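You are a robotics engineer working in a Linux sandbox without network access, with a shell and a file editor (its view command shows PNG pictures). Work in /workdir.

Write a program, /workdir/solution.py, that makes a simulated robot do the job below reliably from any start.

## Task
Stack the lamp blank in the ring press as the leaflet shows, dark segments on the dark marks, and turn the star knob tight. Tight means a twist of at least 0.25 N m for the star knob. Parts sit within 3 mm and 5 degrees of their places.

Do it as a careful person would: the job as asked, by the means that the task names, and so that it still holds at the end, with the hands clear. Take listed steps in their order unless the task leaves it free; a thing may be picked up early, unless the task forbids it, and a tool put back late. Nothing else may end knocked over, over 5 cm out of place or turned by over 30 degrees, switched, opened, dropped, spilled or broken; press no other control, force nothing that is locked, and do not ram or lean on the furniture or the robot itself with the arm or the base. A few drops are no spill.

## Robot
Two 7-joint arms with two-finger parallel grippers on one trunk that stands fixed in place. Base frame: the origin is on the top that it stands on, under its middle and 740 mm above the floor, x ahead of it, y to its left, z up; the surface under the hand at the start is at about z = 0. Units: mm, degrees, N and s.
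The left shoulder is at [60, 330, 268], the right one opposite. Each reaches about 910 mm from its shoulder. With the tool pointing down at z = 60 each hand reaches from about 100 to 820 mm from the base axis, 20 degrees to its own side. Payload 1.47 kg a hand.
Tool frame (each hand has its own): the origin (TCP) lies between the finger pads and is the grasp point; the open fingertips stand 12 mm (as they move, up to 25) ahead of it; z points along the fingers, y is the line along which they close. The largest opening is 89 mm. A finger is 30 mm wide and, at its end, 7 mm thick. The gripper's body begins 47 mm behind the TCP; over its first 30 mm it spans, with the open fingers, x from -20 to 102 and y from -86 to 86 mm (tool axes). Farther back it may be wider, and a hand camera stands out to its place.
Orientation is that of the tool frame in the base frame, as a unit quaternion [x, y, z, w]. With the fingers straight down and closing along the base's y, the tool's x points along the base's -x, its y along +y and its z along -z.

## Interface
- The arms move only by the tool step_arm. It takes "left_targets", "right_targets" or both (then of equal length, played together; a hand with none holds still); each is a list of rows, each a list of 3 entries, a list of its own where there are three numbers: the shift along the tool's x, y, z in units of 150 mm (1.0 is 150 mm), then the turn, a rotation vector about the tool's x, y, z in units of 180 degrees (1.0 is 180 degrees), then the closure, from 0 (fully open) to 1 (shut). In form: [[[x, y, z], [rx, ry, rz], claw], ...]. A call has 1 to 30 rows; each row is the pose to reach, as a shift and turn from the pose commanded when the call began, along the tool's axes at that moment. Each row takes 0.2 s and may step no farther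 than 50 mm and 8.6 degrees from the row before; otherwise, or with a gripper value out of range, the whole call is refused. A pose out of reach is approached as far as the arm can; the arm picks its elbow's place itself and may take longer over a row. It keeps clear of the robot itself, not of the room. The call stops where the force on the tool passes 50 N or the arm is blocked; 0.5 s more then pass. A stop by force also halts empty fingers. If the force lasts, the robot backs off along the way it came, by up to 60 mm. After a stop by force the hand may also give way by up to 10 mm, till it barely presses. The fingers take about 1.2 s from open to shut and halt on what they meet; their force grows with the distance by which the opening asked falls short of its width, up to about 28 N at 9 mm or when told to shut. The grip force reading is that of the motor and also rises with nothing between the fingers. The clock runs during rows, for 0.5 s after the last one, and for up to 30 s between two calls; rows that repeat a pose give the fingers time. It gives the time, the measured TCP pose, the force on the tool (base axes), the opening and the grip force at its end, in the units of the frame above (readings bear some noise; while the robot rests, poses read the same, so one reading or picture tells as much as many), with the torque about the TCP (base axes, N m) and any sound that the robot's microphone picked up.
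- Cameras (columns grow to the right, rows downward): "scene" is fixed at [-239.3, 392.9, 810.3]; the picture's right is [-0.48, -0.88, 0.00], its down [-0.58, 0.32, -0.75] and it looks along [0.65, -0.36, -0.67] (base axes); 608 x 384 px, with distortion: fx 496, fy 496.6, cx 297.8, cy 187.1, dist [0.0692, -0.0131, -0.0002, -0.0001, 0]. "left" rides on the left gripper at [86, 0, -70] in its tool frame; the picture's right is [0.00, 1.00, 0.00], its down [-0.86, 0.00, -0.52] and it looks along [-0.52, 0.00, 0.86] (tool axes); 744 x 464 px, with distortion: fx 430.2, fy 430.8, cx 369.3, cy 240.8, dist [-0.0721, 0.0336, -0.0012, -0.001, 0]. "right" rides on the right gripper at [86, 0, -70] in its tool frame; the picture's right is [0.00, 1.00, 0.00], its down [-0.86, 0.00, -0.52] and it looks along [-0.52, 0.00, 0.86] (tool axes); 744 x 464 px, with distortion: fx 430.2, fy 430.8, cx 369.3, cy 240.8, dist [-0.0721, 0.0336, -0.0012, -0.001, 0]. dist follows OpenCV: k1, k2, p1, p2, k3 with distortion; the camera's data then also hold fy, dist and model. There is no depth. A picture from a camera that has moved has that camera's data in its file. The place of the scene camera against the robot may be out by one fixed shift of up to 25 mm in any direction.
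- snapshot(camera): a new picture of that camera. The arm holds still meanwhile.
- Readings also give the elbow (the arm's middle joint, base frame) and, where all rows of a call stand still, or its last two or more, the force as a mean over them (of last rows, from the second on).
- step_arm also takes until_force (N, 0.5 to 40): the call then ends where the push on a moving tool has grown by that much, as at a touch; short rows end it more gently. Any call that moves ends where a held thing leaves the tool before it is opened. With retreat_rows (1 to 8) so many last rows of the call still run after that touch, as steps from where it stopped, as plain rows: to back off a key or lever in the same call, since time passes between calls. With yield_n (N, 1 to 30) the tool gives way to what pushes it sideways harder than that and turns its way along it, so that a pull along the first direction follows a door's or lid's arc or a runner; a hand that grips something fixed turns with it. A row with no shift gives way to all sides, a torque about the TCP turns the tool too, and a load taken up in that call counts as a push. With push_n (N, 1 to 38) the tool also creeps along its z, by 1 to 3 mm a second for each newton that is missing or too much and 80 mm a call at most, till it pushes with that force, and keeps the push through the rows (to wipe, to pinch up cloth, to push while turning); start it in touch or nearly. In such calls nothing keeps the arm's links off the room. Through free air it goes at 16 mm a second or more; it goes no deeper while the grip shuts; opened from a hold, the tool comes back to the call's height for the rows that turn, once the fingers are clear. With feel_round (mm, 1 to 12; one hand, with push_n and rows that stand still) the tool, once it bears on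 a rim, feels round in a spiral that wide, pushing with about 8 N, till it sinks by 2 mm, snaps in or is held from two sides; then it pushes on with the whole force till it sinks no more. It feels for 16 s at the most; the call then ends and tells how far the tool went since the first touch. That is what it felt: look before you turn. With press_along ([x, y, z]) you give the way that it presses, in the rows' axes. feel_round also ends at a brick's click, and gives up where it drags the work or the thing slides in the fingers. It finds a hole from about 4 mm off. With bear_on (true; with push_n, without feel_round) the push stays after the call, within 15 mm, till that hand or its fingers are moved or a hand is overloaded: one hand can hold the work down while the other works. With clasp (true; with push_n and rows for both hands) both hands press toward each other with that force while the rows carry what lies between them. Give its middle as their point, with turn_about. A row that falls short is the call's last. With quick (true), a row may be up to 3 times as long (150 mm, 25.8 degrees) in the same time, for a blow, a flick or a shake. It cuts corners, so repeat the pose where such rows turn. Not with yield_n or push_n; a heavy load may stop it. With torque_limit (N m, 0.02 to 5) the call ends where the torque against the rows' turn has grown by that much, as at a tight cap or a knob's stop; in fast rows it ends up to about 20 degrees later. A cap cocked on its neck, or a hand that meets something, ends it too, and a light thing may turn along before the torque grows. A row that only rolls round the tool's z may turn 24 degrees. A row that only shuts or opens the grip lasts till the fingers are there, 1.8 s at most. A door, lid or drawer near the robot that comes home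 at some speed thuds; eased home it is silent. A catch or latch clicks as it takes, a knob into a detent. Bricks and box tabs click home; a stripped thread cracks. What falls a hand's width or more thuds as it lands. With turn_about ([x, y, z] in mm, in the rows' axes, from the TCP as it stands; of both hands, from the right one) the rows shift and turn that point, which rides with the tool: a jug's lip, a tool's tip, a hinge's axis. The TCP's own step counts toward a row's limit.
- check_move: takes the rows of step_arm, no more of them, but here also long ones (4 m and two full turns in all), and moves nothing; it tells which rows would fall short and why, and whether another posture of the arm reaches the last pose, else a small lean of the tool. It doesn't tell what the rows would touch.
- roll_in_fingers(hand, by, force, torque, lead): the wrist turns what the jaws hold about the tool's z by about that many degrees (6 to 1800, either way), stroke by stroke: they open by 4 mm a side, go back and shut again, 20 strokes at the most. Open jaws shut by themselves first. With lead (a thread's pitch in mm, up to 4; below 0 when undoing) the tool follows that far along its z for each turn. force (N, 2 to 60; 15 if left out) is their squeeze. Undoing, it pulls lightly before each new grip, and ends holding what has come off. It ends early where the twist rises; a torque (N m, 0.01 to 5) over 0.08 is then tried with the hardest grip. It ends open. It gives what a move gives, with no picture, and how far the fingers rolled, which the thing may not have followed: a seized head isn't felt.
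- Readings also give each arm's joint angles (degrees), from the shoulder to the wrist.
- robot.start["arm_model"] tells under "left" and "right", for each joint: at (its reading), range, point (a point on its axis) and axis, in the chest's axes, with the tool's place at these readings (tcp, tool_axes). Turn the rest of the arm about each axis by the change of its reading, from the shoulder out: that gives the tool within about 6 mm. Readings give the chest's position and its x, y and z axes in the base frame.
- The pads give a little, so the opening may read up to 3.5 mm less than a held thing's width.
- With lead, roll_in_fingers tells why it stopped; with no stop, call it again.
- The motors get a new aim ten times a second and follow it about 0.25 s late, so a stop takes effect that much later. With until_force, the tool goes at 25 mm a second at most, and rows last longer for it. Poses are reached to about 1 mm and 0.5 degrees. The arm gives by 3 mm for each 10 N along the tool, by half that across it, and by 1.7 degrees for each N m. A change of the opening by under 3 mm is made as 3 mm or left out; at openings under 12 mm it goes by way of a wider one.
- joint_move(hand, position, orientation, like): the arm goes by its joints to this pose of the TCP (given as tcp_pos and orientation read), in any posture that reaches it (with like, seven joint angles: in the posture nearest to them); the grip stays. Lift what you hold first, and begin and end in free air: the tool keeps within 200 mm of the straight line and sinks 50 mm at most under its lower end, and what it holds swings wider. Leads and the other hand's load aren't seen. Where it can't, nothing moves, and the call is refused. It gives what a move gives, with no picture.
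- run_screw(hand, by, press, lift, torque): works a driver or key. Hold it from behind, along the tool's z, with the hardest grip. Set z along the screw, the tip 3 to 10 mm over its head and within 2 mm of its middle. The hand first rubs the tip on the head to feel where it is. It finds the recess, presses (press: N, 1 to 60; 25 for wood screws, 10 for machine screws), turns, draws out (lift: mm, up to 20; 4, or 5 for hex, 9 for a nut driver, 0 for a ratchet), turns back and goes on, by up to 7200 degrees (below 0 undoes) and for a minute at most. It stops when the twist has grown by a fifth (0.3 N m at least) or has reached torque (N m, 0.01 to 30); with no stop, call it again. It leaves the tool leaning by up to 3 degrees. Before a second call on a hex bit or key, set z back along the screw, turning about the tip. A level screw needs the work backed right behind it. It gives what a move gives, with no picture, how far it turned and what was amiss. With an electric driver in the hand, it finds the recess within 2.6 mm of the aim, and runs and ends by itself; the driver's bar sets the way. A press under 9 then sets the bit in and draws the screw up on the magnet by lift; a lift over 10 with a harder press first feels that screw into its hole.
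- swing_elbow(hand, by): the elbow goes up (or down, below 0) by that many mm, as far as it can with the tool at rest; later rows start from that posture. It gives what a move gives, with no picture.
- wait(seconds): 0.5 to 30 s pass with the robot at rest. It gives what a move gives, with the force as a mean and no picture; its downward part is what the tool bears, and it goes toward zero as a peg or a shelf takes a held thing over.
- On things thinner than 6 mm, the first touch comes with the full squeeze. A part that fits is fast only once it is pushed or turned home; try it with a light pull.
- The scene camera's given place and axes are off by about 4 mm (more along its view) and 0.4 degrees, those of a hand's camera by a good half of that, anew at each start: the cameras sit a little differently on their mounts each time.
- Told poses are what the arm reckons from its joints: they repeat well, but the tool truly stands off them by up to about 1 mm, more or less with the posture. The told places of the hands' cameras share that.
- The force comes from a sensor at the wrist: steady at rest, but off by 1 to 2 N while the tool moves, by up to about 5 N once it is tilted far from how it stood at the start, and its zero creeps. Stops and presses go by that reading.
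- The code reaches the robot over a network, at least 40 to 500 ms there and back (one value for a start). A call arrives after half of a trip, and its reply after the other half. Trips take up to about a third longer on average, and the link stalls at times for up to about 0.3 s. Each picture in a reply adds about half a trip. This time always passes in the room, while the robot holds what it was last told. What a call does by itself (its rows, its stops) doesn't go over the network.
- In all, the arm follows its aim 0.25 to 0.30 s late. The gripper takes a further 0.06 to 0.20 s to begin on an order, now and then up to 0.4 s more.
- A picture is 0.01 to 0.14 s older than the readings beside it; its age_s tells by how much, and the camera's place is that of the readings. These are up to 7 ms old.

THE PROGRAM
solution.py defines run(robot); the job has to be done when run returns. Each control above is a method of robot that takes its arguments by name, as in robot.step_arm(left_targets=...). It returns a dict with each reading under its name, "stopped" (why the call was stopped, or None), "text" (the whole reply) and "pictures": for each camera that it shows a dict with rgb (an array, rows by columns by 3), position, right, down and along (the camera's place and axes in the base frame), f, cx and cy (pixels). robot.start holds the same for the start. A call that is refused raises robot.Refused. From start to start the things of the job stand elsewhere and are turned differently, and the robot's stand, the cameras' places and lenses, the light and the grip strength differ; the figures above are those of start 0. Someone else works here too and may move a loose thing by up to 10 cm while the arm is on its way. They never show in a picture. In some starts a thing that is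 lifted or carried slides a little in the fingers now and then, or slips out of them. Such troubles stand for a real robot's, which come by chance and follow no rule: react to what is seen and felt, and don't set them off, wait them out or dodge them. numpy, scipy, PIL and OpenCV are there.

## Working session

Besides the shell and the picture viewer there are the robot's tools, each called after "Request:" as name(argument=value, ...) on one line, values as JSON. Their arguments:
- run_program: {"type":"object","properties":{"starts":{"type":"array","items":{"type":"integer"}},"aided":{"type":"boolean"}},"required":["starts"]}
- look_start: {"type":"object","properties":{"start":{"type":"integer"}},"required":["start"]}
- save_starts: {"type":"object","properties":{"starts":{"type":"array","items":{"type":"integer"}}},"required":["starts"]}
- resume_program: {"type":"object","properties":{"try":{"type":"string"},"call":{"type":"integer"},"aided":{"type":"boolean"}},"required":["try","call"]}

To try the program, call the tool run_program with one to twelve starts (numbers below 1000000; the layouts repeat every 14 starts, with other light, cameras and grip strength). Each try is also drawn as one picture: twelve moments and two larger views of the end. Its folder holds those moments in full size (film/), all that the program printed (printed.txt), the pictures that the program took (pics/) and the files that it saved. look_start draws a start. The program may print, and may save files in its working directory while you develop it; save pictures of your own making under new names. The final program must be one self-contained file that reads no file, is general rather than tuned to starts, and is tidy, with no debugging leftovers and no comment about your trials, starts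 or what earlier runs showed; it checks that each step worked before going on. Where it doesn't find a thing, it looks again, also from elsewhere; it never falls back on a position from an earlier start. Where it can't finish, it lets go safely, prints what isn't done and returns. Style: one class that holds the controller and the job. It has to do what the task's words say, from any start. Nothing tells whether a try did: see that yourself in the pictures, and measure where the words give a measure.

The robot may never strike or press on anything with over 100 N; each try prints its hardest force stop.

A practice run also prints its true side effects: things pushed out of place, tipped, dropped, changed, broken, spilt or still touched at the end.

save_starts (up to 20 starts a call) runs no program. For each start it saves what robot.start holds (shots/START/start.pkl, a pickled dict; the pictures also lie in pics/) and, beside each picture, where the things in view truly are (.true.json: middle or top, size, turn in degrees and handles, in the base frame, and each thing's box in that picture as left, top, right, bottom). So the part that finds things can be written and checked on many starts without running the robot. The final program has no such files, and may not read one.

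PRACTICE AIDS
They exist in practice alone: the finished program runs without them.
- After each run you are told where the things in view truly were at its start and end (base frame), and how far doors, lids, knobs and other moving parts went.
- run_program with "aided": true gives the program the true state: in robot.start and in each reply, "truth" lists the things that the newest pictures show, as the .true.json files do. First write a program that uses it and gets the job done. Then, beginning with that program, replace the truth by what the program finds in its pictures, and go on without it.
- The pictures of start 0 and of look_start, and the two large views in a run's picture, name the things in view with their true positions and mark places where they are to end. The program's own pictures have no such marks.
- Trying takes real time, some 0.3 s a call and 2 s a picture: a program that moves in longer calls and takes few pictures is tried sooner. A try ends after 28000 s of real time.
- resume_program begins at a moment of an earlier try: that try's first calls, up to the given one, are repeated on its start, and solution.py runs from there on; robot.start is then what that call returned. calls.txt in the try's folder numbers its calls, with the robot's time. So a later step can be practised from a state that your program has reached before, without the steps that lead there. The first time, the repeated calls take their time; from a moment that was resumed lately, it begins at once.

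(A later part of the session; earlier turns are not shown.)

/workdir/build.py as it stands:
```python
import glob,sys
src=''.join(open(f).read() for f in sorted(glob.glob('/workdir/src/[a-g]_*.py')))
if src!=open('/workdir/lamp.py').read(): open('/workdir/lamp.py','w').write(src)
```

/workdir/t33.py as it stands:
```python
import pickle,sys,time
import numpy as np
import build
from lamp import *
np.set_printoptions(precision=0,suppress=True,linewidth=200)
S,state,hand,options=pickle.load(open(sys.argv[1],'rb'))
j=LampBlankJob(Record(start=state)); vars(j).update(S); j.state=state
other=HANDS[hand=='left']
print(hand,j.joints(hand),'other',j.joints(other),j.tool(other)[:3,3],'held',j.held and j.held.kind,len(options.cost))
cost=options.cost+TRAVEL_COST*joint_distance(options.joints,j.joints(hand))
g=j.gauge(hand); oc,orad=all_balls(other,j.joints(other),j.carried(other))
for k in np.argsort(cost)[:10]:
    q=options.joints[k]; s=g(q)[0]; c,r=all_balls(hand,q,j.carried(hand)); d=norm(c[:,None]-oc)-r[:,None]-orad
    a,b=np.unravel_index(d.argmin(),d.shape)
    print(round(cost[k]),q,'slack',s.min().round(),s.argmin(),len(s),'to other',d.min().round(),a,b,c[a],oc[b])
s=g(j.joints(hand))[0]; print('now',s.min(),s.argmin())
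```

```bash
cd /workdir; echo '{}' > conf.json; sed -n 283,305p src/e_plan.py; sed -n 1,205p src/f_job.py
```

```text
def like_poses(part, step=20):
    """The poses that a part can be taken to have; for one that stands on edge, either face may count as its top."""
    flipped = part.frame @ pose((0, 0, KINDS[part.kind].height), turn(0, 180))
    frames = [part.frame] + [flipped] * bool(len(prisms(part.kind)) == 1 and tilt_of(flipped) < 130)
    return [frame @ flat_pose(0, 0, yaw) for frame in frames for yaw in symmetries(part.kind, step)]


def load_of(hand, kind, grip):
    """A thing as a hand holds it with a grip; its frame is in tool axes."""
    return Record(hand=hand, kind=kind, frame=inverse(grip.tool), width=grip.width, rest=grip.rest)


def footing(load):
    """The frame, in tool axes, that lies flat on the table when a load is put down."""
    return load.frame @ inverse(load.rest)


def way_off(tool, slant):
    """The shift that lifts a hand off a part along the pads: straight up, or with a slant also back along the fingers."""
    away = np.array([*(slant * -tool[:2, 2]), 1])
    away -= (away @ tool[:3, 1]) * tool[:3, 1]
    return away * HOVER / max(away[2], 0.6)


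# ---------------------------------------------------------------- the job

STROKE = 210.0
TRAVEL_COST = 0.4
CARD_JAWS, KNOB_JAWS = 50.0, 68.0


def without(things, *gone):
    return [thing for thing in things if not any(thing is other for other in gone)]


class LampBlankJob:
    """Looks round, plans each move against what it has seen, and builds the stack part by part."""

    def __init__(self, robot):
        self.robot, self.state = robot, robot.start
        self.random = np.random.default_rng(1)
        self.closure = {hand: 0.0 for hand in HANDS}
        self.mounts = {hand: np.zeros(6) for hand in HANDS}
        self.grey = {hand: np.float32(1) for hand in HANDS}
        self.press = self.sides = self.card = self.card_home = self.held = None
        self.loose, self.stack, self.sightings, self.mishaps = [], [], [], []
        self.places, self.unseen, self.tight = np.zeros((0, 3)), np.zeros(0), False
        self.astray, self.lost_at = 0, np.eye(4)

    # ------------------------------------------------------------ readings

    def tool(self, hand):
        return pose(self.state[hand + '_tcp_pos'], Rotation.from_quat(self.state[hand + '_orientation']).as_matrix())

    def joints(self, hand):
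        return np.array(self.state[hand + '_joint angles'], float)

    def opening(self, hand):
        return float(self.state[hand + '_opening'])

    def force(self, hand):
        return np.array(self.state[hand + '_wrist_force'], float)

    def wound(self, hand):
        """The last joint's angle, counted as a roll of the tool."""
        return self.joints(hand)[6] * JOINT_SIGN[hand][6]

    # ------------------------------------------------------------ moving

    def rows_to(self, hand, goals, step):
        """Rows that lead in straight lines through some tool poses."""
        rows, last = [], np.zeros(6)
        for goal in goals:
            move = inverse(self.tool(hand)) @ goal
            end = np.r_[move[:3, 3], Rotation.from_matrix(move[:3, :3]).as_rotvec(degrees=True)]
            count = int(max(norm((end - last)[:3]) / step, norm((end - last)[3:]) / 8)) + 1
            rows += [[list(row[:3] / 150), list(row[3:] / 180), self.closure[hand]]
                     for row in np.linspace(last, end, count + 1)[1:]]
            last = end
        return rows

    def slide(self, hand, *goals, step=25.0, **stops):
        """Moves the tool straight through some poses; tells whether it got there without a stop."""
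        self.state = self.robot.step_arm(**{hand + '_targets': self.rows_to(hand, goals, step)[:30]}, **stops)
        return not self.state['stopped'] and norm(self.tool(hand)[:3, 3] - goals[-1][:3, 3]) < 4

    def roll(self, hand, by, step=21.0, **stops):
        """Turns the tool about its own z, which is clockwise where it points down."""
        angles = np.linspace(0, by, int(abs(by) / step) + 2)[1:]
        rows = [[[0, 0, 0], [0, 0, angle / 180], self.closure[hand]] for angle in angles]
        self.state = self.robot.step_arm(**{hand + '_targets': rows}, **stops)

    def set_jaws(self, hand, opening):
        self.closure[hand] = float(np.clip(1 - opening / FULL_OPENING, 0, 1))
        self.state = self.robot.step_arm(**{hand + '_targets': [[[0, 0, 0], [0, 0, 0], self.closure[hand]]]})

    def leans(self, hand):
        """Whether the last move has left an arm bearing on something."""
        def told():
            return any(line.startswith(f'the {hand} ') and 'leant' in line for line in self.state['text'].splitlines())

        if told():
            self.state = self.robot.wait(seconds=0.5)
        return told()

    def swing(self, hand, joints, splits=3):
        """One move by the joints, made in halves if it is refused, and taken back if it ends against something.
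        Tells whether the arm came to stand as planned."""
        start, goal = self.joints(hand), tool_pose(hand, joints)
        try:
            self.state = self.robot.joint_move(hand=hand, position=list(goal[:3, 3]), like=list(joints),
                                               orientation=list(Rotation.from_matrix(goal[:3, :3]).as_quat()))
        except self.robot.Refused:
            return splits > 0 and self.swing(hand, (start + joints) / 2, splits - 1) and self.swing(hand, joints, splits - 1)
        stopped, astray = self.state['stopped'], norm(arm_balls(hand, self.joints(hand)) - arm_balls(hand, joints)).max()
        if splits > 0 and self.leans(hand):
            self.swing(hand, start, 0)
            return False
        return not stopped and astray < 45 and norm(self.tool(hand)[:3, 3] - goal[:3, 3]) < 5

    def follow(self, hand, path):
        """Follows a path in pieces so short that the arm's own way between their ends is the planned one."""
        for start, end in zip(path, path[1:]):
            tcp = link_frames(hand, np.linspace(start, end, 20))[0][:, 6]
            pieces = max(np.abs((end - start) / (40, 30, 40, 40, 60, 50, 150)).max(), norm(np.diff(tcp, axis=0)).sum() / 260)
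            if not all(self.swing(hand, joints) for joints in np.linspace(start, end, int(pieces) + 2)[1:]):
                return False
        return True

    def travel(self, hand, options):
        """Takes the arm round all obstacles to the best of some postures. Gives its index, or None."""
        penalty = np.zeros(len(options.cost))
        for least in (-13, -16, -19, -22):
            cost = options.cost + penalty + TRAVEL_COST * joint_distance(options.joints, self.joints(hand))
            best = np.argsort(cost)[:8]
            best = best[cost[best] < cost[best[0]] + 25]
            self.make_way(hand, options.joints[best[:1]])
            gauge = self.gauge(hand)
            best = best[gauge(options.joints[best]).min(1) > least]
            path = find_path(gauge, self.joints(hand), options.joints[best], self.random) if len(best) else None
            loaded = self.held and self.held.hand == hand
            if path is not None and self.follow(hand, low_path(hand, gauge, path, footing(self.held)) if loaded else path):
                return int(np.argmin(joint_distance(options.joints, path[-1])))
            if loaded and not self.holds():
                break
            self.mishaps.append((hand, options.joints[np.argmin(cost)]))
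            penalty += 80 * nearness(options.joints, options.joints[np.argmin(cost)])
        return None

    def make_way(self, hand, goals):
        """Folds the other arm away if it stands near the way to some postures."""
        other = HANDS[hand == 'left']
        centres, radii = all_balls(hand, np.linspace(self.joints(hand), goals, 6), self.carried(hand))

        def room_left(joints):
            """The room beside the other arm's outer links along the way, and beside its shoulder at the end."""
            its_centres, its_radii = all_balls(other, joints, self.carried(other))
            room = (norm(centres[..., None, :] - its_centres) - radii[:, None]).min((1, 2)) - its_radii
            return np.r_[room[:, 11:].min(), room[-1, 4:11].min()]

        def crowding(joints):
            return (np.maximum(((160, 80), (36, 36)) - room_left(joints), 0) * ((2, 4), (20, 30))).sum()

        if (room_left(self.joints(other)) < (70, 40)).any():
            rests = self.rests(other)
            cost = rests.cost + np.array([crowding(joints) for joints in rests.joints])
            if cost.min() < crowding(self.joints(other)) - 20:
                cost += TRAVEL_COST * joint_distance(rests.joints, self.joints(other))
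                gauge = self.gauge(other)
                for _ in range(5):
                    rest = rests.joints[np.argmin(cost)]
                    path = find_path(gauge, self.joints(other), rest[None], self.random, 250)
                    if path is not None and self.follow(other, path):
                        break
                    cost += 800 * nearness(rests.joints, rest) ** 0.2

    def make_way_to_turn(self, hand):
        """Folds the other arm away if it stands near what a hand sweeps as it turns round its own z."""
        self.make_way(hand, np.array([np.r_[self.joints(hand)[:6], roll] for roll in (-100, 0, 100)]))

    def rests(self, hand):
        """Free postures with the hand pointing down, well above the table and if possible over it."""
        joints = self.random.uniform((-160, -50, -50, 70, 0, -25, 0), (160, 40, 50, 155, 0, 25, 0), (1500, 7))
        joints[:, 5] += 180 - joints[:, 3] - joints[:, 1]
        joints = joints * JOINT_SIGN[hand] + np.eye(7)[6] * self.joints(hand).clip(-120, 120)
        slack, tcp = self.gauge(hand)(joints).min(1), link_frames(hand, joints)[0][:, 6]
        cost = 3 * np.maximum(20 - slack, 0) + 1e3 * (slack < -3) + np.maximum(230 - tcp[:, 2], 0) + strain(joints)
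        cost += 0.3 * np.maximum(-inside_table(self.press, self.sides, tcp), 0)
        best = np.argsort(cost)[:300]
        return Record(joints=joints[best], cost=cost[best])

    # ------------------------------------------------------------ what there is to keep clear of

    def card_bodies(self):
        return [] if self.card is None else card_solids(self.card)

    def stack_bodies(self):
        return [body for part in self.stack for body in part_solids(part.kind, part.frame)]

    def blocks(self):
        """The prisms of the press and of all parts known to lie flat."""
        parts = self.stack + [part for part in self.loose if on_table(part.frame)]
        return placed(PRESS_PRISMS, self.press) + [block for part in parts for block in placed(prisms(part.kind), part.frame)]

    def room_bodies(self, hand):
        """Walls and the fixed parts of the robot, each with the distance to keep from it."""
        other = HANDS[hand == 'left']
        fixed = TRUNK + PEDESTALS[other] + PEDESTALS[hand][2:] + [post(*SHOULDER[other][:2], 66, 340, 210)]
        return [(wall, 24) for wall in side_solids(self.press, self.sides)] + [(body, 18) for body in fixed] + [(CEILING, 0)]

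    def table_bodies(self):
        """The table, with room for any part that lies on it, and what stands higher on it."""
        x, y = self.press[:2, 3]
        tall = [post(x, y, ROD_RADIUS, ROD_TOP)] + [post(x, y, 84, 45)] * bool(self.stack)
        tall += [body for part in self.stack[8:] for body in part_solids(part.kind, part.frame)]
        return [(TABLE, 42)] + [(body, 15) for body in tall] + [(body, 18) for body in self.card_bodies()]

    def carried(self, hand, held=None):
        held = held or self.held
        if held and held.hand == hand:
            return np.vstack([hand_balls(held.width), load_balls(part_solids(held.kind, held.frame))])
        return hand_balls(self.opening(hand))

    def gauge(self, hand, planned=None):
        """The gauge for an arm as things stand or, for a planned load, with the other arm out of the way.
        A load also has to stay low, over the table, fairly upright and well off the pedestals."""
        other, held = HANDS[hand == 'left'], planned or self.held
```

```bash
cd /workdir; grep -n "" runs/049_start155/log.txt | sed -n 1,400p | grep -n "#1[2-9][0-9]" | cut -c1-220 | head -120; cat t46.py; cat t50.py
```

```text
200:200:  #120 t224 joint l  dq2 p[ 338.9 -172.9  180.6] F[0.  0.1 0.1] M[-2.  0. -1.] op42.0 g0.1  
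201:201:  #121 t226 joint l  dq10 p[ 384.3 -138.6  304.4] F[0.3 0.3 0.2] M[-4.  6. -3.] op42.0 g0.0  
202:202:  #122 t227 joint l  dq0 p[421.7 -53.8 406.4] F[0.  0.1 0.2] M[-2.  0. -1.] op42.0 g0.1  
203:203:  #123 t235 joint r  dq3 p[-354.  -653.2  239.5] F[0.2 0.2 0.8] M[ 1.  4. -1.] op47.6 g0.1  
204:204:  #124 t237 joint r  dq0 p[-495.9 -603.3  186.4] F[ 0.2 -0.2  0.9] M[ 8. -3. -2.] op48.0 g0.0  
205:205:  #125 t238 joint r  dq4 p[-555.7 -431.3  255.7] F[0.  0.7 1.4] M[ -7. -16.   9.] op48.0 g0.0  
206:206:  #126 t240 joint r  dq3 p[-429.2 -304.2  180.9] F[-0.3  0.4  1.5] M[-12. -15.   2.] op48.0 g0.0  
207:207:  #127 t241 joint r  dq5 p[-265.3 -192.1  188.8] F[0.  0.1 0.9] M[-11.  -4.   2.] op48.0 g0.0  
208:208:  #128 t242 joint r  dq6 p[-239.2 -179.9  185.9] F[-0.2 -0.1  1.1] M[-13.  -7.   0.] op48.0 g0.0  
209:209:  #129 t244 joint r  dq5 p[-126.3  -90.5  299.2] F[0.  0.4 0.9] M[-15.   2.   1.] op48.0 g0.1  
210:210:  #130 t245 joint r  dq5 p[ 27.2 -88.6 362.2] F[0.2 0.5 0.5] M[-6.  6. -1.] op48.0 g0.1  
211:211:  #131 t247 joint r  dq3 p[ 264.  -101.7  344.3] F[0.5 0.3 0.4] M[-2. 10. -2.] op48.0 g0.1  
212:212:  #132 t248 joint r  dq4 p[243.9  -7.6 287.9] F[0.3 0.1 0.3] M[-3.  7.  1.] op48.0 g0.0  
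213:213:  #133 t250 joint r  dq1 p[209.5  66.1 205.7] F[0.2 0.2 0.6] M[-4.  8.  0.] op48.0 g0.0  
214:214:  #134 t251 joint r  dq2 p[164.5 115.4 116.2] F[0.2 0.  0.4] M[1. 6. 2.] op48.0 g0.1  
215:215:  #135 t252 joint r  dq1 p[ 31.  139.9  92.4] F[0.4 0.2 0.8] M[-2.  7.  2.] op48.0 g0.0  
216:216:  #136 look right by pick
218:218:  #137 t254 step_ r 1  p[ 30.4 139.3  71.6] F[0.5 0.2 0.8] M[-1.  9.  1.] op48.0 g0.0  
219:219:  #138 t256 step_ r 11 {'until_force': 6} p[ 32.3 140.1  30.2] F[0.1 0.  0.7] M[0. 3. 1.] op48.0 g0.0  
220:220:  #139 t258 step_ r 1  p[ 32.3 140.   30. ] F[0.2 0.2 1.3] M[-3.  5.  0.] op30.0 g28.2  
221:221:  #140 t260 step_ r 6  p[ 31.3 138.9  92.9] F[0.1 0.1 0.4] M[-1.  4.  1.] op30.0 g27.6  
222:222:  #141 look right by check_hold
225:225:  #142 t264 joint l  dq1 p[409.4  36.8 421.1] F[ 0.1  0.  -0.2] M[-1.  1.  0.] op42.0 g0.0  
226:226:  #143 t265 joint l  dq2 p[366.  126.1 457.6] F[0.2 0.3 0.3] M[-6.  0.  2.] op42.0 g0.1  
227:227:  #144 t267 joint r  dq2 p[122.6 106.6  89.7] F[0.2 0.  0.7] M[0. 4. 1.] op30.0 g27.9  
228:228:  #145 t269 joint r  dq1 p[209.4  58.9  92.5] F[0.  0.3 0.4] M[-1.  0.  1.] op30.0 g27.7  
230:230:  #146 look right by check_hold
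232:232:  #147 t274 step_ r 13 {'until_force': 8.0} p[209.6  59.1  40.3] F[0.2 0.  0.6] M[1. 3. 3.] op30.0 g27.9  
233:233:  #148 t277 step_ r 22 {'until_force': 4.0} p[209.4  59.4  30.5] F[ 0.3 -0.2  1.3] M[1. 4. 0.] op30.0 g28.0 STOP stopped in row 12 (right hand): the force on the tool changed by as much as was asked 
235:235:  #149 t278 step_ r 1  p[209.3  59.5  30.4] F[0.3 0.1 0.8] M[0. 7. 1.] op42.0 g0.1  
236:236:  #150 t280 step_ r 6  p[209.3  58.6  92.6] F[ 0.4 -0.1  0.7] M[0. 8. 1.] op42.0 g0.0  
240:240:  #151 t281 step_ l 1  p[366.1 126.  457.3] F[0.4 0.2 0.1] M[-4.  4.  2.] op48.0 g0.0  
246:246:  #152 t312 step_ l 1  p[366.1 125.9 457.3] F[0.4 0.3 0.2] M[-5.  3.  2.] op48.0 g0.0  
252:252:  #153 t343 step_ r 1  p[209.3  58.4  92.3] F[0.3 0.2 0.4] M[-3.  6.  1.] op48.0 g0.1  
253:253:  #154 t346 joint l  dq2 p[419.4 167.6 419.7] F[0.  0.1 0.2] M[-2. -1.  1.] op48.0 g0.1  
254:254:  #155 t347 joint l  dq22 p[462.7 222.6 380.5] F[0.2 0.2 0.1] M[-5.  2.  1.] op48.0 g0.1  
255:255:  #156 t349 joint l  dq8 p[491.5 286.3 340.2] F[0.1 0.1 0.1] M[-2.  0.  1.] op48.0 g0.0  
256:256:  #157 t350 joint l  dq1 p[422.1 352.2 457.7] F[ 0.3  0.5 -0.1] M[-8.  6.  0.] op48.0 g0.1  
257:257:  #158 t352 joint l  dq2 p[325.2 372.8 535. ] F[ 0.3  0.2 -0.1] M[-3.  5.  1.] op48.0 g0.1  
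258:258:  #159 t354 joint r  dq5 p[327.8 253.6 110.9] F[0.6 0.  0.4] M[-5.  7.  5.] op48.0 g0.0  
259:259:  #160 t356 joint r  dq2 p[271.4 344.1 164. ] F[-0.2  0.4  0.8] M[-11.  -3.   2.] op48.0 g0.0  
260:260:  #161 t358 joint r  dq2 p[185.3 235.2 116.7] F[0.1 0.6 1.1] M[ -8. -11.   7.] op48.0 g0.2  
261:261:  #162 t359 joint r  dq3 p[184.3 189.3 101.4] F[0.  0.3 1. ] M[ -3. -10.   4.] op48.0 g0.1  
262:262:  #163 t360 joint r  dq2 p[214.2  64.   95.4] F[0.2 0.4 0.6] M[ 3. -2.  3.] op48.0 g0.1  
263:263:  #164 look right by pick
265:265:  #165 t362 step_ r 1  p[214.4  64.7  74. ] F[0.3 0.5 0.9] M[ 4. -4.  2.] op48.0 g0.1  
266:266:  #166 t364 step_ r 11 {'until_force': 6} p[215.   63.8  33.8] F[0.2 0.4 0.8] M[ 2. -3.  1.] op48.0 g0.1  
267:267:  #167 t366 step_ r 1  p[215.  64.  34.] F[0.4 0.6 1. ] M[ 5. -1.  0.] op30.0 g28.0  
268:268:  #168 t368 step_ r 6  p[214.7  63.9  95.8] F[0.3 0.4 0.3] M[0. 0. 1.] op30.0 g27.6  
269:269:  #169 look right by check_hold
272:272:  #170 t371 joint l  dq0 p[390.3 227.7 532. ] F[ 0.   0.3 -0.1] M[-6.  1. -2.] op48.0 g0.0  
273:273:  #171 t373 joint l  dq0 p[371.7  44.8 515. ] F[0.2 0.2 0.2] M[-4.  6. -1.] op48.0 g0.0  
274:274:  #172 t375 joint l  dq1 p[231.8 -29.6 535.7] F[-0.1  0.3  0.1] M[-4.  0.  0.] op48.0 g0.0  
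275:275:  #173 t376 joint l  dq3 p[ 84.2 -43.  552.2] F[0.1 0.3 0.1] M[-3.  2. -1.] op48.0 g0.1  
276:276:  #174 t377 joint l  dq3 p[ 18.1 -53.3 544. ] F[0.2 0.3 0.1] M[-4.  2.  0.] op48.0 g0.0  
277:277:  #175 t379 joint r  dq0 p[177.8  47.6  87.6] F[0.4 0.2 0.3] M[ 5.  3. -4.] op30.0 g27.4  
278:278:  #176 t380 joint r  dq1 p[209.6  66.7  96. ] F[0.5 0.3 0.2] M[ 3.  5. -4.] op30.0 g28.3  
280:280:  #177 look right by check_hold
282:282:  #178 t384 step_ r 13 {'until_force': 8.0} p[209.6  66.2  44.9] F[0.4 0.4 0.2] M[ 2.  5. -3.] op30.0 g28.0  
283:283:  #179 t387 step_ r 23 {'until_force': 4.0} p[209.7  66.8  33.9] F[0.5 0.6 0.9] M[ 1.  9. -7.] op30.0 g27.9 STOP stopped in row 12 (right hand): the force on the tool changed by as much as was asked 
285:285:  #180 t389 step_ r 1  p[209.7  66.8  33.8] F[0.5 0.3 0.3] M[ 1.  6. -6.] op42.0 g0.1  
286:286:  #181 t391 step_ r 6  p[209.6  66.1  96.2] F[0.6 0.4 0.2] M[-2.  7. -6.] op42.0 g0.1  
290:290:  #182 t392 step_ l 1  p[ 18.6 -53.1 544. ] F[0.3 0.4 0. ] M[-5.  3.  0.] op48.0 g0.1  
296:296:  #183 t423 step_ l 1  p[ 18.6 -53.1 544. ] F[0.4 0.6 0.1] M[-8.  5. -1.] op48.0 g0.0  
302:302:  #184 t454 step_ l 1  p[ 18.6 -53.1 544. ] F[0.4 0.5 0.1] M[-7.  5.  0.] op48.0 g0.0  
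308:308:  #185 t485 step_ r 1  p[209.7  66.   96.1] F[ 0.5 -0.1  0.2] M[ 4.  5. -5.] op48.0 g0.1  
314:314:  #186 t507 step_ r 1  p[209.7  66.   96.1] F[ 0.6 -0.2  0.4] M[ 7.  6. -6.] op48.0 g0.1  
315:315:  #187 t510 joint l  dq3 p[236.1 -82.5 494.7] F[0.  0.4 0.1] M[-5.  0.  1.] op48.0 g0.0  
316:316:  #188 t511 joint l  dq5 p[452.6  16.9 438.6] F[-0.1  0.4 -0.1] M[-4. -3.  1.] op48.0 g0.0  
317:317:  #189 t513 joint l  dq2 p[596.6 227.2 380.3] F[-0.1  0.   0.3] M[ 0. -1.  1.] op48.0 g0.1  
323:323:  #190 t533 step_ r 1  p[209.7  66.   96.1] F[ 0.3 -0.4  0.3] M[ 8.  2. -3.] op48.0 g0.1  
329:329:  #191 t557 step_ r 1  p[209.7  66.   96.1] F[ 0.3 -0.5  0.2] M[ 9.  3. -3.] op48.0 g0.0  
335:335:  #192 t581 step_ r 1  p[209.7  66.   96.1] F[ 0.4 -0.2  0.3] M[ 7.  4. -5.] op48.0 g0.0  
exec(open('t33.py').read().split("for k in np")[0])
import lamp
goals=options.joints[np.argsort(cost)[:1]]
_fp=lamp.find_path
def fp(g,a,b,*r):
    t=time.time(); p=_fp(g,a,b,*r); print('  path',b[0],link_frames(other,b[0])[0][6],'start slack',g(a).min().round(),g(a).argmin(),'goal',g(b).min().round(),None if p is None else len(p),f'{time.time()-t:.1f}s'); return p
lamp.find_path=fp; j.follow=lambda *a: True
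for _ in range(3): j.make_way(hand,goals); print()
lamp.steadiness=lambda h,q: np.full((len(q),1),100.)
for _ in range(3): j.make_way(hand,goals); print()
import sys,pickle,glob,numpy as np,time
from lamp import *
np.set_printoptions(precision=0,suppress=True,linewidth=200)
def job(run,n):
    D=pickle.load(open(f'runs/{run}/looks/{n:03d}.pkl','rb')); j=LampBlankJob.__new__(LampBlankJob); vars(j).update(D['job']); j.state=D['state']; return j
if __name__=='__main__':
    for run in ('048_start148','048_start141','048_start146','048_start142','047_start126','047_start125'):
        st=[f for f in sorted(glob.glob(f'runs/{run}/states/*.pkl')) if len(pickle.load(open(f,'rb'))['stack'])==13][0]
        n=int(st[-7:-4]); look=max(int(f[-7:-4]) for f in glob.glob(f'runs/{run}/looks/*.pkl') if int(f[-7:-4])<=n)
        j=job(run,look); vars(j).update(pickle.load(open(st,'rb')))
        j.state={**j.state,'left_joint angles':[76.2,-30.5,-40.8,107.1,-19.4,96.6,-142.6],'right_joint angles':[55.3,-17.3,-16.6,101.6,-5,95.1,-141]}
        for h in HANDS:
            o=j.plan_put(load_of(h,'star knob',fitting_grips('star knob')[0])); print(run,h,o and (o.cost.min().round(),o.joints[o.cost.argmin()]))
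        t=time.time(); p=j.plan_transfer([p for p in j.loose if p.kind=='star knob']); print('  plan',p.hand,p.total.round(),p.spot is not None and p.spot[:2,3],f'{time.time()-t:.0f}s')
    j=job('048_start143',509); views=[]
    def look_from(tools,tolls):
        best=[]
        for h in HANDS:
            o=j.approaches(h,[[t] for t in tools],50,[],tolls=tolls)
            if o: k=o.cost.argmin(); best.append((o.cost[k],h,tools[o.index[k]]))
        c,h,t=min(best,key=lambda b:b[0]); print(c.round(),h,carry(t,CAMERA_PLACE),t[:3,:3]@CAMERA_AXIS*10); return 0,Record(frame=pose(carry(t,CAMERA_PLACE)))
    j.look_from=look_from
    for card in (j.card,flat_pose(775,-248,180)@TENT):
        j.card=card; views=[]
        for _ in range(4): views.append(j.look_aside(raised(j.card,15)[:3,3],views,380))
```

```bash
cd /workdir; cat t33.py; cat dev.py; sed -n 236,340p runs/049_start155/log.txt | cut -c1-260
```

```text
import pickle,sys,time
import numpy as np
import build
from lamp import *
np.set_printoptions(precision=0,suppress=True,linewidth=200)
S,state,hand,options=pickle.load(open(sys.argv[1],'rb'))
j=LampBlankJob(Record(start=state)); vars(j).update(S); j.state=state
other=HANDS[hand=='left']
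print(hand,j.joints(hand),'other',j.joints(other),j.tool(other)[:3,3],'held',j.held and j.held.kind,len(options.cost))
cost=options.cost+TRAVEL_COST*joint_distance(options.joints,j.joints(hand))
g=j.gauge(hand); oc,orad=all_balls(other,j.joints(other),j.carried(other))
for k in np.argsort(cost)[:10]:
    q=options.joints[k]; s=g(q)[0]; c,r=all_balls(hand,q,j.carried(hand)); d=norm(c[:,None]-oc)-r[:,None]-orad
    a,b=np.unravel_index(d.argmin(),d.shape)
    print(round(cost[k]),q,'slack',s.min().round(),s.argmin(),len(s),'to other',d.min().round(),a,b,c[a],oc[b])
s=g(j.joints(hand))[0]; print('now',s.min(),s.argmin())
"""Development wrapper: logging, saved looks, saved states for resume."""
import sys,time,pickle,os,json,traceback,functools
sys.path.insert(0,'/workdir')
import numpy as np
import lamp
from lamp import *
np.set_printoptions(precision=1,suppress=True,linewidth=200)
LOG=open('log.txt','w'); MOVES=open('moves.txt','w'); T0=time.time()
def log(*a): print(*a,file=LOG,flush=True)
def fmt(T):
    return 'None' if T is None else f'({T[0,3]:.1f},{T[1,3]:.1f},{T[2,3]:.1f} y{yaw_of(T):.1f} t{tilt_of(T):.1f})'
class Spy:
    def __init__(s,robot): s.r=robot; s.start=robot.start; s.Refused=robot.Refused; s.n=0; s.last=robot.start; s.truth=robot.start.get('truth'); s.pic=None
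    def __getattr__(s,name):
        f=getattr(s.r,name)
        def call(**k):
            s.n+=1
            try: o=f(**k)
            except s.r.Refused as e:
                log(f'  #{s.n} {name} REFUSED {e}')
                if name=='joint_move':
                    j=JOB[0]; h=k['hand']; print(json.dumps([s.n,h,list(j.joints(h)),list(k['like']),None,0,list(j.joints(HANDS[h=='left']))]),file=MOVES,flush=True); line=np.linspace(j.joints(h),k['like'],12); g=j.gauge(h)(line); T=link_frames(h,line)[0][:,6]
                    log('     from',j.joints(h),'to',np.array(k['like']),'p',np.array(k['position']),f'slack {g.min():.0f} idx{g.min(0).argmin()} sink{T[[0,-1],2].min()-T[:,2].min():.0f}')
                raise
            if 'truth' in o: s.truth=o['truth']
            if name=='snapshot': s.pic=o['pictures'][k['camera']]; return o
            s.last=o
            h=k.get('hand') or ('left' if 'left_targets' in k else 'right')
            ex={a:b for a,b in k.items() if a not in('press_along','left_targets','right_targets','position','orientation','like','hand')}
            rows=len(k.get(h+'_targets',[]))
            extra=[l for l in o['text'].split('\n') if l and not any(l.startswith(x) for x in('t:','left_','right_','chest','truth','right joints','left joints','stopped in'))]
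            if name=='joint_move':
                ex='dq%.0f'%np.abs(np.array(o[h+'_joint angles'])-k['like']).max()
                print(json.dumps([s.n,h,list(JOB[0].joints(h)),list(k['like']),o[h+'_joint angles'],o['t']-JOB[0].state['t'],list(JOB[0].joints(HANDS[h=='left']))]),file=MOVES,flush=True)
            log(f"  #{s.n} t{o['t']:.0f} {name[:5]} {h[0]} {rows or ''} {ex or ''} p{np.array(o[h+'_tcp_pos'])} F{np.array(o[h+'_wrist_force'])} M{np.array(o[h+'_wrist_torque'])*100} op{o[h+'_opening']} g{o[h+'_grip_force']}",('STOP '+str(o['stopped']).split(';')[0]) if o['stopped'] else '',' | '.join(extra)[:400])
            j=JOB[0]
            if j is not None and j.sides is not None:
                j.state=o; g=make_gauge(h,j.room_bodies(h)+j.table_bodies()[-2:]*(j.card is not None),j.carried(h)[:0],all_balls(HANDS[h=='left'],j.joints(HANDS[h=='left']),j.carried(HANDS[h=='left'])))(j.joints(h))[0]
                if g.min()<-10: log(f'   NEAR {g.min():.0f} idx{g.argmin()} J{j.joints(h)}')
            return o
        return call
def state(j): return {k:v for k,v in vars(j).items() if k not in('robot','state','survey') and not callable(v)}
def short(x):
    if isinstance(x,np.ndarray): return fmt(x) if x.shape==(4,4) else str(x) if x.size<9 else f'arr{x.shape}'
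    if isinstance(x,Record):
        if hasattr(x,'rgb'): return 'view'
        if hasattr(x,'grip'): return f'plan[{x.hand} {short(x.part)} lean{x.grip.lean} w{x.grip.width} play{x.play} c{getattr(x,"total",0):.0f} spot{short(x.spot)}]'
        if hasattr(x,'kind'): return x.kind+fmt(x.frame)
        if hasattr(x,'cost'): return f'opts{len(x.cost)} c{x.cost.min():.0f}'
        return 'rec'
    if isinstance(x,(list,tuple)) and len(x)>12: return f'list{len(x)}'
    if isinstance(x,(list,tuple)): return '['+' '.join(map(short,x))+']'
    if isinstance(x,float): return f'{x:.2f}'
    return str(x)
def trace(owner,name,enter=False,skip=1):
    f=getattr(owner,name)
    @functools.wraps(f)
    def g(*a,**k):
        t=time.time()
        if enter: log(f'{name}({" ".join(map(short,a[skip:]))}) real{time.time()-T0:.0f}')
        r=f(*a,**k)
        log(f' {name}{"" if enter else short(a[skip:])} -> {short(r)}'+(f' [{time.time()-t:.0f}s]' if time.time()-t>3 else '')); return r
    setattr(owner,name,g)
J=LampBlankJob
for n in('pick','put_in','search','tighten_anew'): trace(J,n,True)
for n in('plan_transfer','touch_down','sight_press','forget','suspect','thread_on','seat_segment','screw_on','leave_seated','carry_to','find_rod','tighten','examine','note','lose','move_card','return_card'):
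    if hasattr(J,n): trace(J,n)
_tr=J.travel
def travel(s,hand,options):
    r=_tr(s,hand,options)
    if r is None:
        log(' TRAVEL FAILED',hand); pickle.dump((state(s),{k:x for k,x in s.state.items() if k not in('pictures','text')},hand,options),open(f'travel{s.robot.n}.pkl','wb'))
    return r
J.travel=travel
_look=J.look; LOOKS=[]
def look(s,hand,picture=None):
    v=_look(s,hand,picture); r=s.robot
    LOOKS.append(pickle.dumps(dict(n=r.n,hand=hand,caller=sys._getframe(1).f_code.co_name,pic={k:x for k,x in r.pic.items() if k!='rgb'},job=state(s),state={k:x for k,x in s.state.items() if k not in('pictures','text')},truth=r.truth)))
    os.makedirs('looks',exist_ok=True); open(f'looks/{r.n:03d}.pkl','wb').write(LOOKS.pop()); cv2.imwrite(f'looks/{r.n:03d}.png',r.pic['rgb'][...,::-1])
    log(f'  #{r.n} look {hand} by {sys._getframe(1).f_code.co_name}'); return v
J.look=look
_la=lamp.lies_at
def lies_at(view,mask,kind,seat):
    o,_,top=prisms(kind)[-1]; f,sh,c=fit_edges([view],[mask],edges_of(o,top,2.5),seat,(3,3,0.3,1e-3,1e-3,4),(6,4,3,2,2),faint=True)
    r=_la(view,mask,kind,seat); log(f' lies_at {r} share{sh:.2f} n{c} off{apart(f,seat):.1f}',fmt(seat),true_near(kind,seat)); return r
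lamp.lies_at=lies_at
_fh=lamp.fit_hold
def fit_hold(view,kind,in_tool):
    r=_fh(view,kind,in_tool); tool=view.tool
    d=None if r is None else np.r_[r[:3,3]-in_tool[:3,3],Rotation.from_matrix(r[:3,:3]@in_tool[:3,:3].T).as_rotvec(degrees=True)]
    log(' fit_hold change',d,'world',fmt(tool@(in_tool if r is None else r)),true_near(kind,tool@in_tool)); return r
lamp.fit_hold=fit_hold
_fc=lamp.find_card
def find_card(views,masks):
    F=_fc(views,masks); log(' find_card',len(views),None if F is None else fmt(F@inverse(TENT)),'was',None if JOB[0].card is None else fmt(JOB[0].card@inverse(TENT)),None if F is None else carry(F,(-96.5,0,132.5)),true_near('leaflet',F) if F is not None else ''); return F
lamp.find_card=find_card
_fs=lamp.find_stray
def find_stray(views,masks,kind,blocks,centre,random):
    F,s=_fs(views,masks,kind,blocks,centre,random); log(f' find_stray {kind} views{len(views)} score {s:.2f}',fmt(F),'c',carry(F,(0,0,KINDS[kind].height/2)),true_near(kind,F)); return F,s
lamp.find_stray=find_stray
SPY=[None]; JOB=[None]
def true_near(kind,F):
    T=SPY[0].truth
    if not T: return ''
    T=T['things'] if isinstance(T,dict) else T
    T=[t for t in T if t['name'][:4]==kind[:4] or kind=='washer' and 'washer' in t['name']]
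    if not T: return 'true: none'
    t=min(T,key=lambda t:norm(np.array(t['centre'])-F[:3,3])); return f"true {t['centre']} yaw{wrap(t['yaw']-90*('segm' in kind)):.0f} tilt{t['tilt']}"
_ts=J.take_stock
def take_stock(s,views):
    before={id(p):p.frame for p in s.loose}; keep=list(s.loose); r=_ts(s,views)
    for p in s.loose:
        if id(p) not in before: log('  new',short(p),true_near(p.kind,p.frame))
        elif before[id(p)] is not p.frame: log('  upd',short(p),f'by {apart(p.frame,before[id(p)]):.1f}',true_near(p.kind,p.frame))
    return r
J.take_stock=take_stock
STUCK=[]
_np=J.next_part
def next_part(s):
    os.makedirs('states',exist_ok=True); pickle.dump(state(s),open(f'states/{s.robot.n:03d}.pkl','wb'))
    log(f'=== state {s.robot.n} stack {len(s.stack)} loose {len(s.loose)} unseen {s.unseen.sum():.0f}')
    if len(s.stack)>=CONF.get('stop',99): raise RuntimeError('dev stop')
    STUCK.append(len(s.stack))
    if STUCK.count(len(s.stack))>CONF.get('stuck',12): raise RuntimeError('dev stuck')
    return _np(s)
J.next_part=next_part
_ct=J.carry_to; DROPS=[]; RNG=[None]
def carry_to(s,spot):
    """chaos: drop the part on purpose, to practise finding it"""
    c=CONF.get('chaos'); held=s.held; h=held.hand
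    if c and spot is None and len(s.stack) not in DROPS and len(s.stack) in c.get('at',range(14)):
        if RNG[0] is None: RNG[0]=np.random.default_rng(int(abs(s.press[0,3]*100))+c.get('seed',0))
        r=RNG[0]; DROPS.append(len(s.stack))
        if r.random()<c.get('p',0.6):
            for _ in range(40):
                near=r.random()<c.get('near',0.6); a=r.uniform(0,6.28); d=r.uniform(45,150) if near else r.uniform(150,330)
                if held.kind=='shoulder disc': d+=70
                xy=s.press[:2,3]+d*np.array([np.cos(a),np.sin(a)])
                H=relief(s.blocks(),np.r_[xy,0],60)[35:85,35:85].max()
                tilt=r.uniform(0,25 if held.kind=='shoulder disc' else 75)*(r.random()<0.85); b=r.uniform(0,360)
                rest=pose(axes=turn(2,b)@turn(0,tilt)@turn(2,-b)); rest=raised(rest,-carry(rest,part_points(held.kind))[:,2].min())
                sp=flat_pose(*xy,r.uniform(0,360),H+r.uniform(15,40))
                if hand_gap([sp@rest],part_points(held.kind),s.neighbours()+s.stack_bodies()+TRUNK)<8: continue
                o=s.plan_put(Record(**{**vars(held),'rest':rest}),sp)
                if not o or o.cost.min()>120: continue
                if min(carry(w[-1]@inverse(held.frame),hand_points(held.width+20))[:,2].min() for w in o.ways)<10: continue
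                i=s.travel(h,o)
                if i is None: break
                s.slide(h,o.ways[o.index[i]][-1]@inverse(held.frame),step=12,until_force=6); log('CHAOS drop',held.kind,fmt(sp@rest))
                s.set_jaws(h,held.width+25); s.lift_to(h,s.tool(h)[2,3]+HOVER); s.lose(held); return None
            if not s.holds(): s.lose(held); return None
    return _ct(s,spot)
J.carry_to=carry_to
_ti=J.tighten
SKIPPED=[]
def tighten(s,hand):
    if not SKIPPED and any(os.getcwd().endswith(f'start{k}') for k in CONF.get('skip_tighten',())):
        SKIPPED.append(1); s.held=None; log('SKIPPED tighten'); return False
    log('  tighten from',s.joints(hand)); r=_ti(s,hand); log('  tighten to',s.joints(hand))
    if r and CONF.get('probe'):
        def yaw():
            s.robot.snapshot(camera=hand); T=s.robot.truth; T=T['things'] if isinstance(T,dict) else T
            return [t['yaw'] for t in T if 'knob' in t['name']]
        s.new_stroke(hand,s.tool(hand)[:3,3]); out=[(0,yaw(),s.state[hand+'_wrist_torque'][2])]; w=s.wound(hand)
        for k in range(7):
            s.roll(hand,1.0+0.5*k,step=0.25); m=s.state[hand+'_wrist_torque'][2]; out.append((round(s.wound(hand)-w,1),yaw(),m))
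        log('PROBE',out)
    return r
J.tighten=tighten
CONF=json.load(open('/workdir/conf.json'))
def run(robot):
    spy=SPY[0]=Spy(robot); j=JOB[0]=J(spy)
    if CONF.get('state') and robot.start['t']>0:
        vars(j).update(pickle.load(open(CONF['state'],'rb'))); spy.n=int(os.path.basename(CONF['state'])[:3]); j.survey=lambda:True
        if 'left_tcp_pos' not in j.state: j.state=spy.wait(seconds=0.5)
    try:
        if CONF.get('script'): exec(open(CONF['script']).read(),{**globals(),'j':j,'robot':spy})
        else: j.run()
    except RuntimeError as e: log('ABORT',e)
    except Exception: log(traceback.format_exc()); print(traceback.format_exc()[-200:])
    log('END stack',len(j.stack),f'real {time.time()-T0:.0f}s'); print('stack',len(j.stack),f'real {time.time()-T0:.0f}')
  #150 t280 step_ r 6  p[209.3  58.6  92.6] F[ 0.4 -0.1  0.7] M[0. 8. 1.] op42.0 g0.0  
=== state 150 stack 3 loose 11 unseen 363
 plan_transfer[[dark segment(210.0,59.9,0.0 y135.1 t0.0)]] -> plan[left dark segment(210.0,59.9,0.0 y135.1 t0.0) lean36 w30.0 play18 c131 spotNone]
pick(plan[left dark segment(210.0,59.9,0.0 y135.1 t0.0) lean36 w30.0 play18 c131 spotNone]) real362
  #151 t281 step_ l 1  p[366.1 126.  457.3] F[0.4 0.2 0.1] M[-4.  4.  2.] op48.0 g0.0  
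 TRAVEL FAILED left
 pick -> False [82s]
=== state 151 stack 3 loose 11 unseen 363
 plan_transfer[[dark segment(210.0,59.9,0.0 y135.1 t0.0)]] -> plan[left dark segment(210.0,59.9,0.0 y135.1 t0.0) lean36 w30.0 play18 c165 spotNone]
pick(plan[left dark segment(210.0,59.9,0.0 y135.1 t0.0) lean36 w30.0 play18 c165 spotNone]) real446
  #152 t312 step_ l 1  p[366.1 125.9 457.3] F[0.4 0.3 0.2] M[-5.  3.  2.] op48.0 g0.0  
 TRAVEL FAILED left
 pick -> False [89s]
=== state 152 stack 3 loose 11 unseen 363
 plan_transfer[[dark segment(210.0,59.9,0.0 y135.1 t0.0)]] -> plan[right dark segment(210.0,59.9,0.0 y135.1 t0.0) lean48 w30 play18 c156 spot(210.0,60.0,0.0 y180.0 t0.0)] [8s]
pick(plan[right dark segment(210.0,59.9,0.0 y135.1 t0.0) lean48 w30 play18 c156 spot(210.0,60.0,0.0 y180.0 t0.0)]) real543
  #153 t343 step_ r 1  p[209.3  58.4  92.3] F[0.3 0.2 0.4] M[-3.  6.  1.] op48.0 g0.1  
  #154 t346 joint l  dq2 p[419.4 167.6 419.7] F[0.  0.1 0.2] M[-2. -1.  1.] op48.0 g0.1  
  #155 t347 joint l  dq22 p[462.7 222.6 380.5] F[0.2 0.2 0.1] M[-5.  2.  1.] op48.0 g0.1  
  #156 t349 joint l  dq8 p[491.5 286.3 340.2] F[0.1 0.1 0.1] M[-2.  0.  1.] op48.0 g0.0  
  #157 t350 joint l  dq1 p[422.1 352.2 457.7] F[ 0.3  0.5 -0.1] M[-8.  6.  0.] op48.0 g0.1  
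  #158 t352 joint l  dq2 p[325.2 372.8 535. ] F[ 0.3  0.2 -0.1] M[-3.  5.  1.] op48.0 g0.1  
  #159 t354 joint r  dq5 p[327.8 253.6 110.9] F[0.6 0.  0.4] M[-5.  7.  5.] op48.0 g0.0  
  #160 t356 joint r  dq2 p[271.4 344.1 164. ] F[-0.2  0.4  0.8] M[-11.  -3.   2.] op48.0 g0.0  
  #161 t358 joint r  dq2 p[185.3 235.2 116.7] F[0.1 0.6 1.1] M[ -8. -11.   7.] op48.0 g0.2  
  #162 t359 joint r  dq3 p[184.3 189.3 101.4] F[0.  0.3 1. ] M[ -3. -10.   4.] op48.0 g0.1  
  #163 t360 joint r  dq2 p[214.2  64.   95.4] F[0.2 0.4 0.6] M[ 3. -2.  3.] op48.0 g0.1  
  #164 look right by pick
  upd dark segment(210.1,59.6,-0.0 y135.1 t0.0) by 0.3 true [210.0, 60.0, 13.0] yaw135 tilt0
  #165 t362 step_ r 1  p[214.4  64.7  74. ] F[0.3 0.5 0.9] M[ 4. -4.  2.] op48.0 g0.1  
  #166 t364 step_ r 11 {'until_force': 6} p[215.   63.8  33.8] F[0.2 0.4 0.8] M[ 2. -3.  1.] op48.0 g0.1  
  #167 t366 step_ r 1  p[215.  64.  34.] F[0.4 0.6 1. ] M[ 5. -1.  0.] op30.0 g28.0  
  #168 t368 step_ r 6  p[214.7  63.9  95.8] F[0.3 0.4 0.3] M[0. 0. 1.] op30.0 g27.6  
  #169 look right by check_hold
 fit_hold change [-0.3 -0.4 -0.3 -0.   0.  -0. ] world (210.5,59.1,61.8 y135.1 t0.2) true [210.0, 59.0, 75.0] yaw135 tilt0
 pick -> True [35s]
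  #170 t371 joint l  dq0 p[390.3 227.7 532. ] F[ 0.   0.3 -0.1] M[-6.  1. -2.] op48.0 g0.0  
  #171 t373 joint l  dq0 p[371.7  44.8 515. ] F[0.2 0.2 0.2] M[-4.  6. -1.] op48.0 g0.0  
  #172 t375 joint l  dq1 p[231.8 -29.6 535.7] F[-0.1  0.3  0.1] M[-4.  0.  0.] op48.0 g0.0  
  #173 t376 joint l  dq3 p[ 84.2 -43.  552.2] F[0.1 0.3 0.1] M[-3.  2. -1.] op48.0 g0.1  
  #174 t377 joint l  dq3 p[ 18.1 -53.3 544. ] F[0.2 0.3 0.1] M[-4.  2.  0.] op48.0 g0.0  
  #175 t379 joint r  dq0 p[177.8  47.6  87.6] F[0.4 0.2 0.3] M[ 5.  3. -4.] op30.0 g27.4  
  #176 t380 joint r  dq1 p[209.6  66.7  96. ] F[0.5 0.3 0.2] M[ 3.  5. -4.] op30.0 g28.3  
 carry_to[(210.0,60.0,0.0 y180.0 t0.0)] -> [(210.0,60.0,62.0 y180.0 t0.0) (210.0,60.0,0.0 y180.0 t0.0)] [12s]
  #177 look right by check_hold
 fit_hold change [ 0.1  0.   0.1 -0.   0.   0. ] world (210.0,60.4,62.0 y-179.9 t0.2) true [209.0, 60.0, 75.0] yaw-180 tilt0
  #178 t384 step_ r 13 {'until_force': 8.0} p[209.6  66.2  44.9] F[0.4 0.4 0.2] M[ 2.  5. -3.] op30.0 g28.0  
  #179 t387 step_ r 23 {'until_force': 4.0} p[209.7  66.8  33.9] F[0.5 0.6 0.9] M[ 1.  9. -7.] op30.0 g27.9 STOP stopped in row 12 (right hand): the force on the tool changed by as much as was asked 
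 touch_down[right (209.6,66.7,34.1 y-90.0 t132.1)] -> -0.19 [6s]
  #180 t389 step_ r 1  p[209.7  66.8  33.8] F[0.5 0.3 0.3] M[ 1.  6. -6.] op42.0 g0.1  
  #181 t391 step_ r 6  p[209.6  66.1  96.2] F[0.6 0.4 0.2] M[-2.  7. -6.] op42.0 g0.1  
=== state 181 stack 3 loose 11 unseen 361
 plan_transfer[[dark segment(210.1,60.4,0.0 y-179.9 t0.0)]] -> plan[left dark segment(210.1,60.4,0.0 y-179.9 t0.0) lean36 w30.0 play18 c93 spotNone]
pick(plan[left dark segment(210.1,60.4,0.0 y-179.9 t0.0) lean36 w30.0 play18 c93 spotNone]) real603
  #182 t392 step_ l 1  p[ 18.6 -53.1 544. ] F[0.3 0.4 0. ] M[-5.  3.  0.] op48.0 g0.1  
 TRAVEL FAILED left
 pick -> False [99s]
=== state 182 stack 3 loose 11 unseen 361
 plan_transfer[[dark segment(210.1,60.4,0.0 y-179.9 t0.0)]] -> plan[left dark segment(210.1,60.4,0.0 y-179.9 t0.0) lean36 w30.0 play18 c126 spotNone] [3s]
pick(plan[left dark segment(210.1,60.4,0.0 y-179.9 t0.0) lean36 w30.0 play18 c126 spotNone]) real705
  #183 t423 step_ l 1  p[ 18.6 -53.1 544. ] F[0.4 0.6 0.1] M[-8.  5. -1.] op48.0 g0.0  
 TRAVEL FAILED left
 pick -> False [116s]
=== state 183 stack 3 loose 11 unseen 361
 plan_transfer[[dark segment(210.1,60.4,0.0 y-179.9 t0.0)]] -> plan[left dark segment(210.1,60.4,0.0 y-179.9 t0.0) lean45 w30.0 play18 c127 spotNone]
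pick(plan[left dark segment(210.1,60.4,0.0 y-179.9 t0.0) lean45 w30.0 play18 c127 spotNone]) real821
  #184 t454 step_ l 1  p[ 18.6 -53.1 544. ] F[0.4 0.5 0.1] M[-7.  5.  0.] op48.0 g0.0  
 TRAVEL FAILED left
 pick -> False [87s]
=== state 184 stack 3 loose 11 unseen 361
 plan_transfer[[dark segment(210.1,60.4,0.0 y-179.9 t0.0)]] -> plan[right dark segment(210.1,60.4,0.0 y-179.9 t0.0) lean36 w30.0 play18 c161 spotNone]
pick(plan[right dark segment(210.1,60.4,0.0 y-179.9 t0.0) lean36 w30.0 play18 c161 spotNone]) real910
  #185 t485 step_ r 1  p[209.7  66.   96.1] F[ 0.5 -0.1  0.2] M[ 4.  5. -5.] op48.0 g0.1  
 TRAVEL FAILED right
 pick -> False [48s]
=== state 185 stack 3 loose 11 unseen 361
 plan_transfer[[dark segment(210.1,60.4,0.0 y-179.9 t0.0)]] -> plan[right dark segment(210.1,60.4,0.0 y-179.9 t0.0) lean36 w30.0 play18 c174 spotNone]
pick(plan[right dark segment(210.1,60.4,0.0 y-179.9 t0.0) lean36 w30.0 play18 c174 spotNone]) real959
  #186 t507 step_ r 1  p[209.7  66.   96.1] F[ 0.6 -0.2  0.4] M[ 7.  6. -6.] op48.0 g0.1  
  #187 t510 joint l  dq3 p[236.1 -82.5 494.7] F[0.  0.4 0.1] M[-5.  0.  1.] op48.0 g0.0  
  #188 t511 joint l  dq5 p[452.6  16.9 438.6] F[-0.1  0.4 -0.1] M[-4. -3.  1.] op48.0 g0.0  
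  #189 t513 joint l  dq2 p[596.6 227.2 380.3] F[-0.1  0.   0.3] M[ 0. -1.  1.] op48.0 g0.1  
 TRAVEL FAILED right
 pick -> False [42s]
=== state 189 stack 3 loose 11 unseen 361
 plan_transfer[[dark segment(210.1,60.4,0.0 y-179.9 t0.0)]] -> plan[right dark segment(210.1,60.4,0.0 y-179.9 t0.0) lean36 w30.0 play18 c186 spotNone]
pick(plan[right dark segment(210.1,60.4,0.0 y-179.9 t0.0) lean36 w30.0 play18 c186 spotNone]) real1002
  #190 t533 step_ r 1  p[209.7  66.   96.1] F[ 0.3 -0.4  0.3] M[ 8.  2. -3.] op48.0 g0.1  
 TRAVEL FAILED right
 pick -> False [39s]
=== state 190 stack 3 loose 11 unseen 361
 plan_transfer[[dark segment(210.1,60.4,0.0 y-179.9 t0.0)]] -> plan[right dark segment(210.1,60.4,0.0 y-179.9 t0.0) lean36 w30.0 play18 c189 spotNone]
pick(plan[right dark segment(210.1,60.4,0.0 y-179.9 t0.0) lean36 w30.0 play18 c189 spotNone]) real1042
  #191 t557 step_ r 1  p[209.7  66.   96.1] F[ 0.3 -0.5  0.2] M[ 9.  3. -3.] op48.0 g0.0  
 TRAVEL FAILED right
 pick -> False [38s]
=== state 191 stack 3 loose 11 unseen 361
 plan_transfer[[dark segment(210.1,60.4,0.0 y-179.9 t0.0)]] -> plan[right dark segment(210.1,60.4,0.0 y-179.9 t0.0) lean36 w30.0 play18 c191 spotNone] [3s]
pick(plan[right dark segment(210.1,60.4,0.0 y-179.9 t0.0) lean36 w30.0 play18 c191 spotNone]) real1084
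  #192 t581 step_ r 1  p[209.7  66.   96.1] F[ 0.4 -0.2  0.3] M[ 7.  4. -5.] op48.0 g0.0  
 TRAVEL FAILED right
 pick -> False [38s]
=== state 192 stack 3 loose 11 unseen 361
ABORT dev stuck
END stack 3 real 1121s
```

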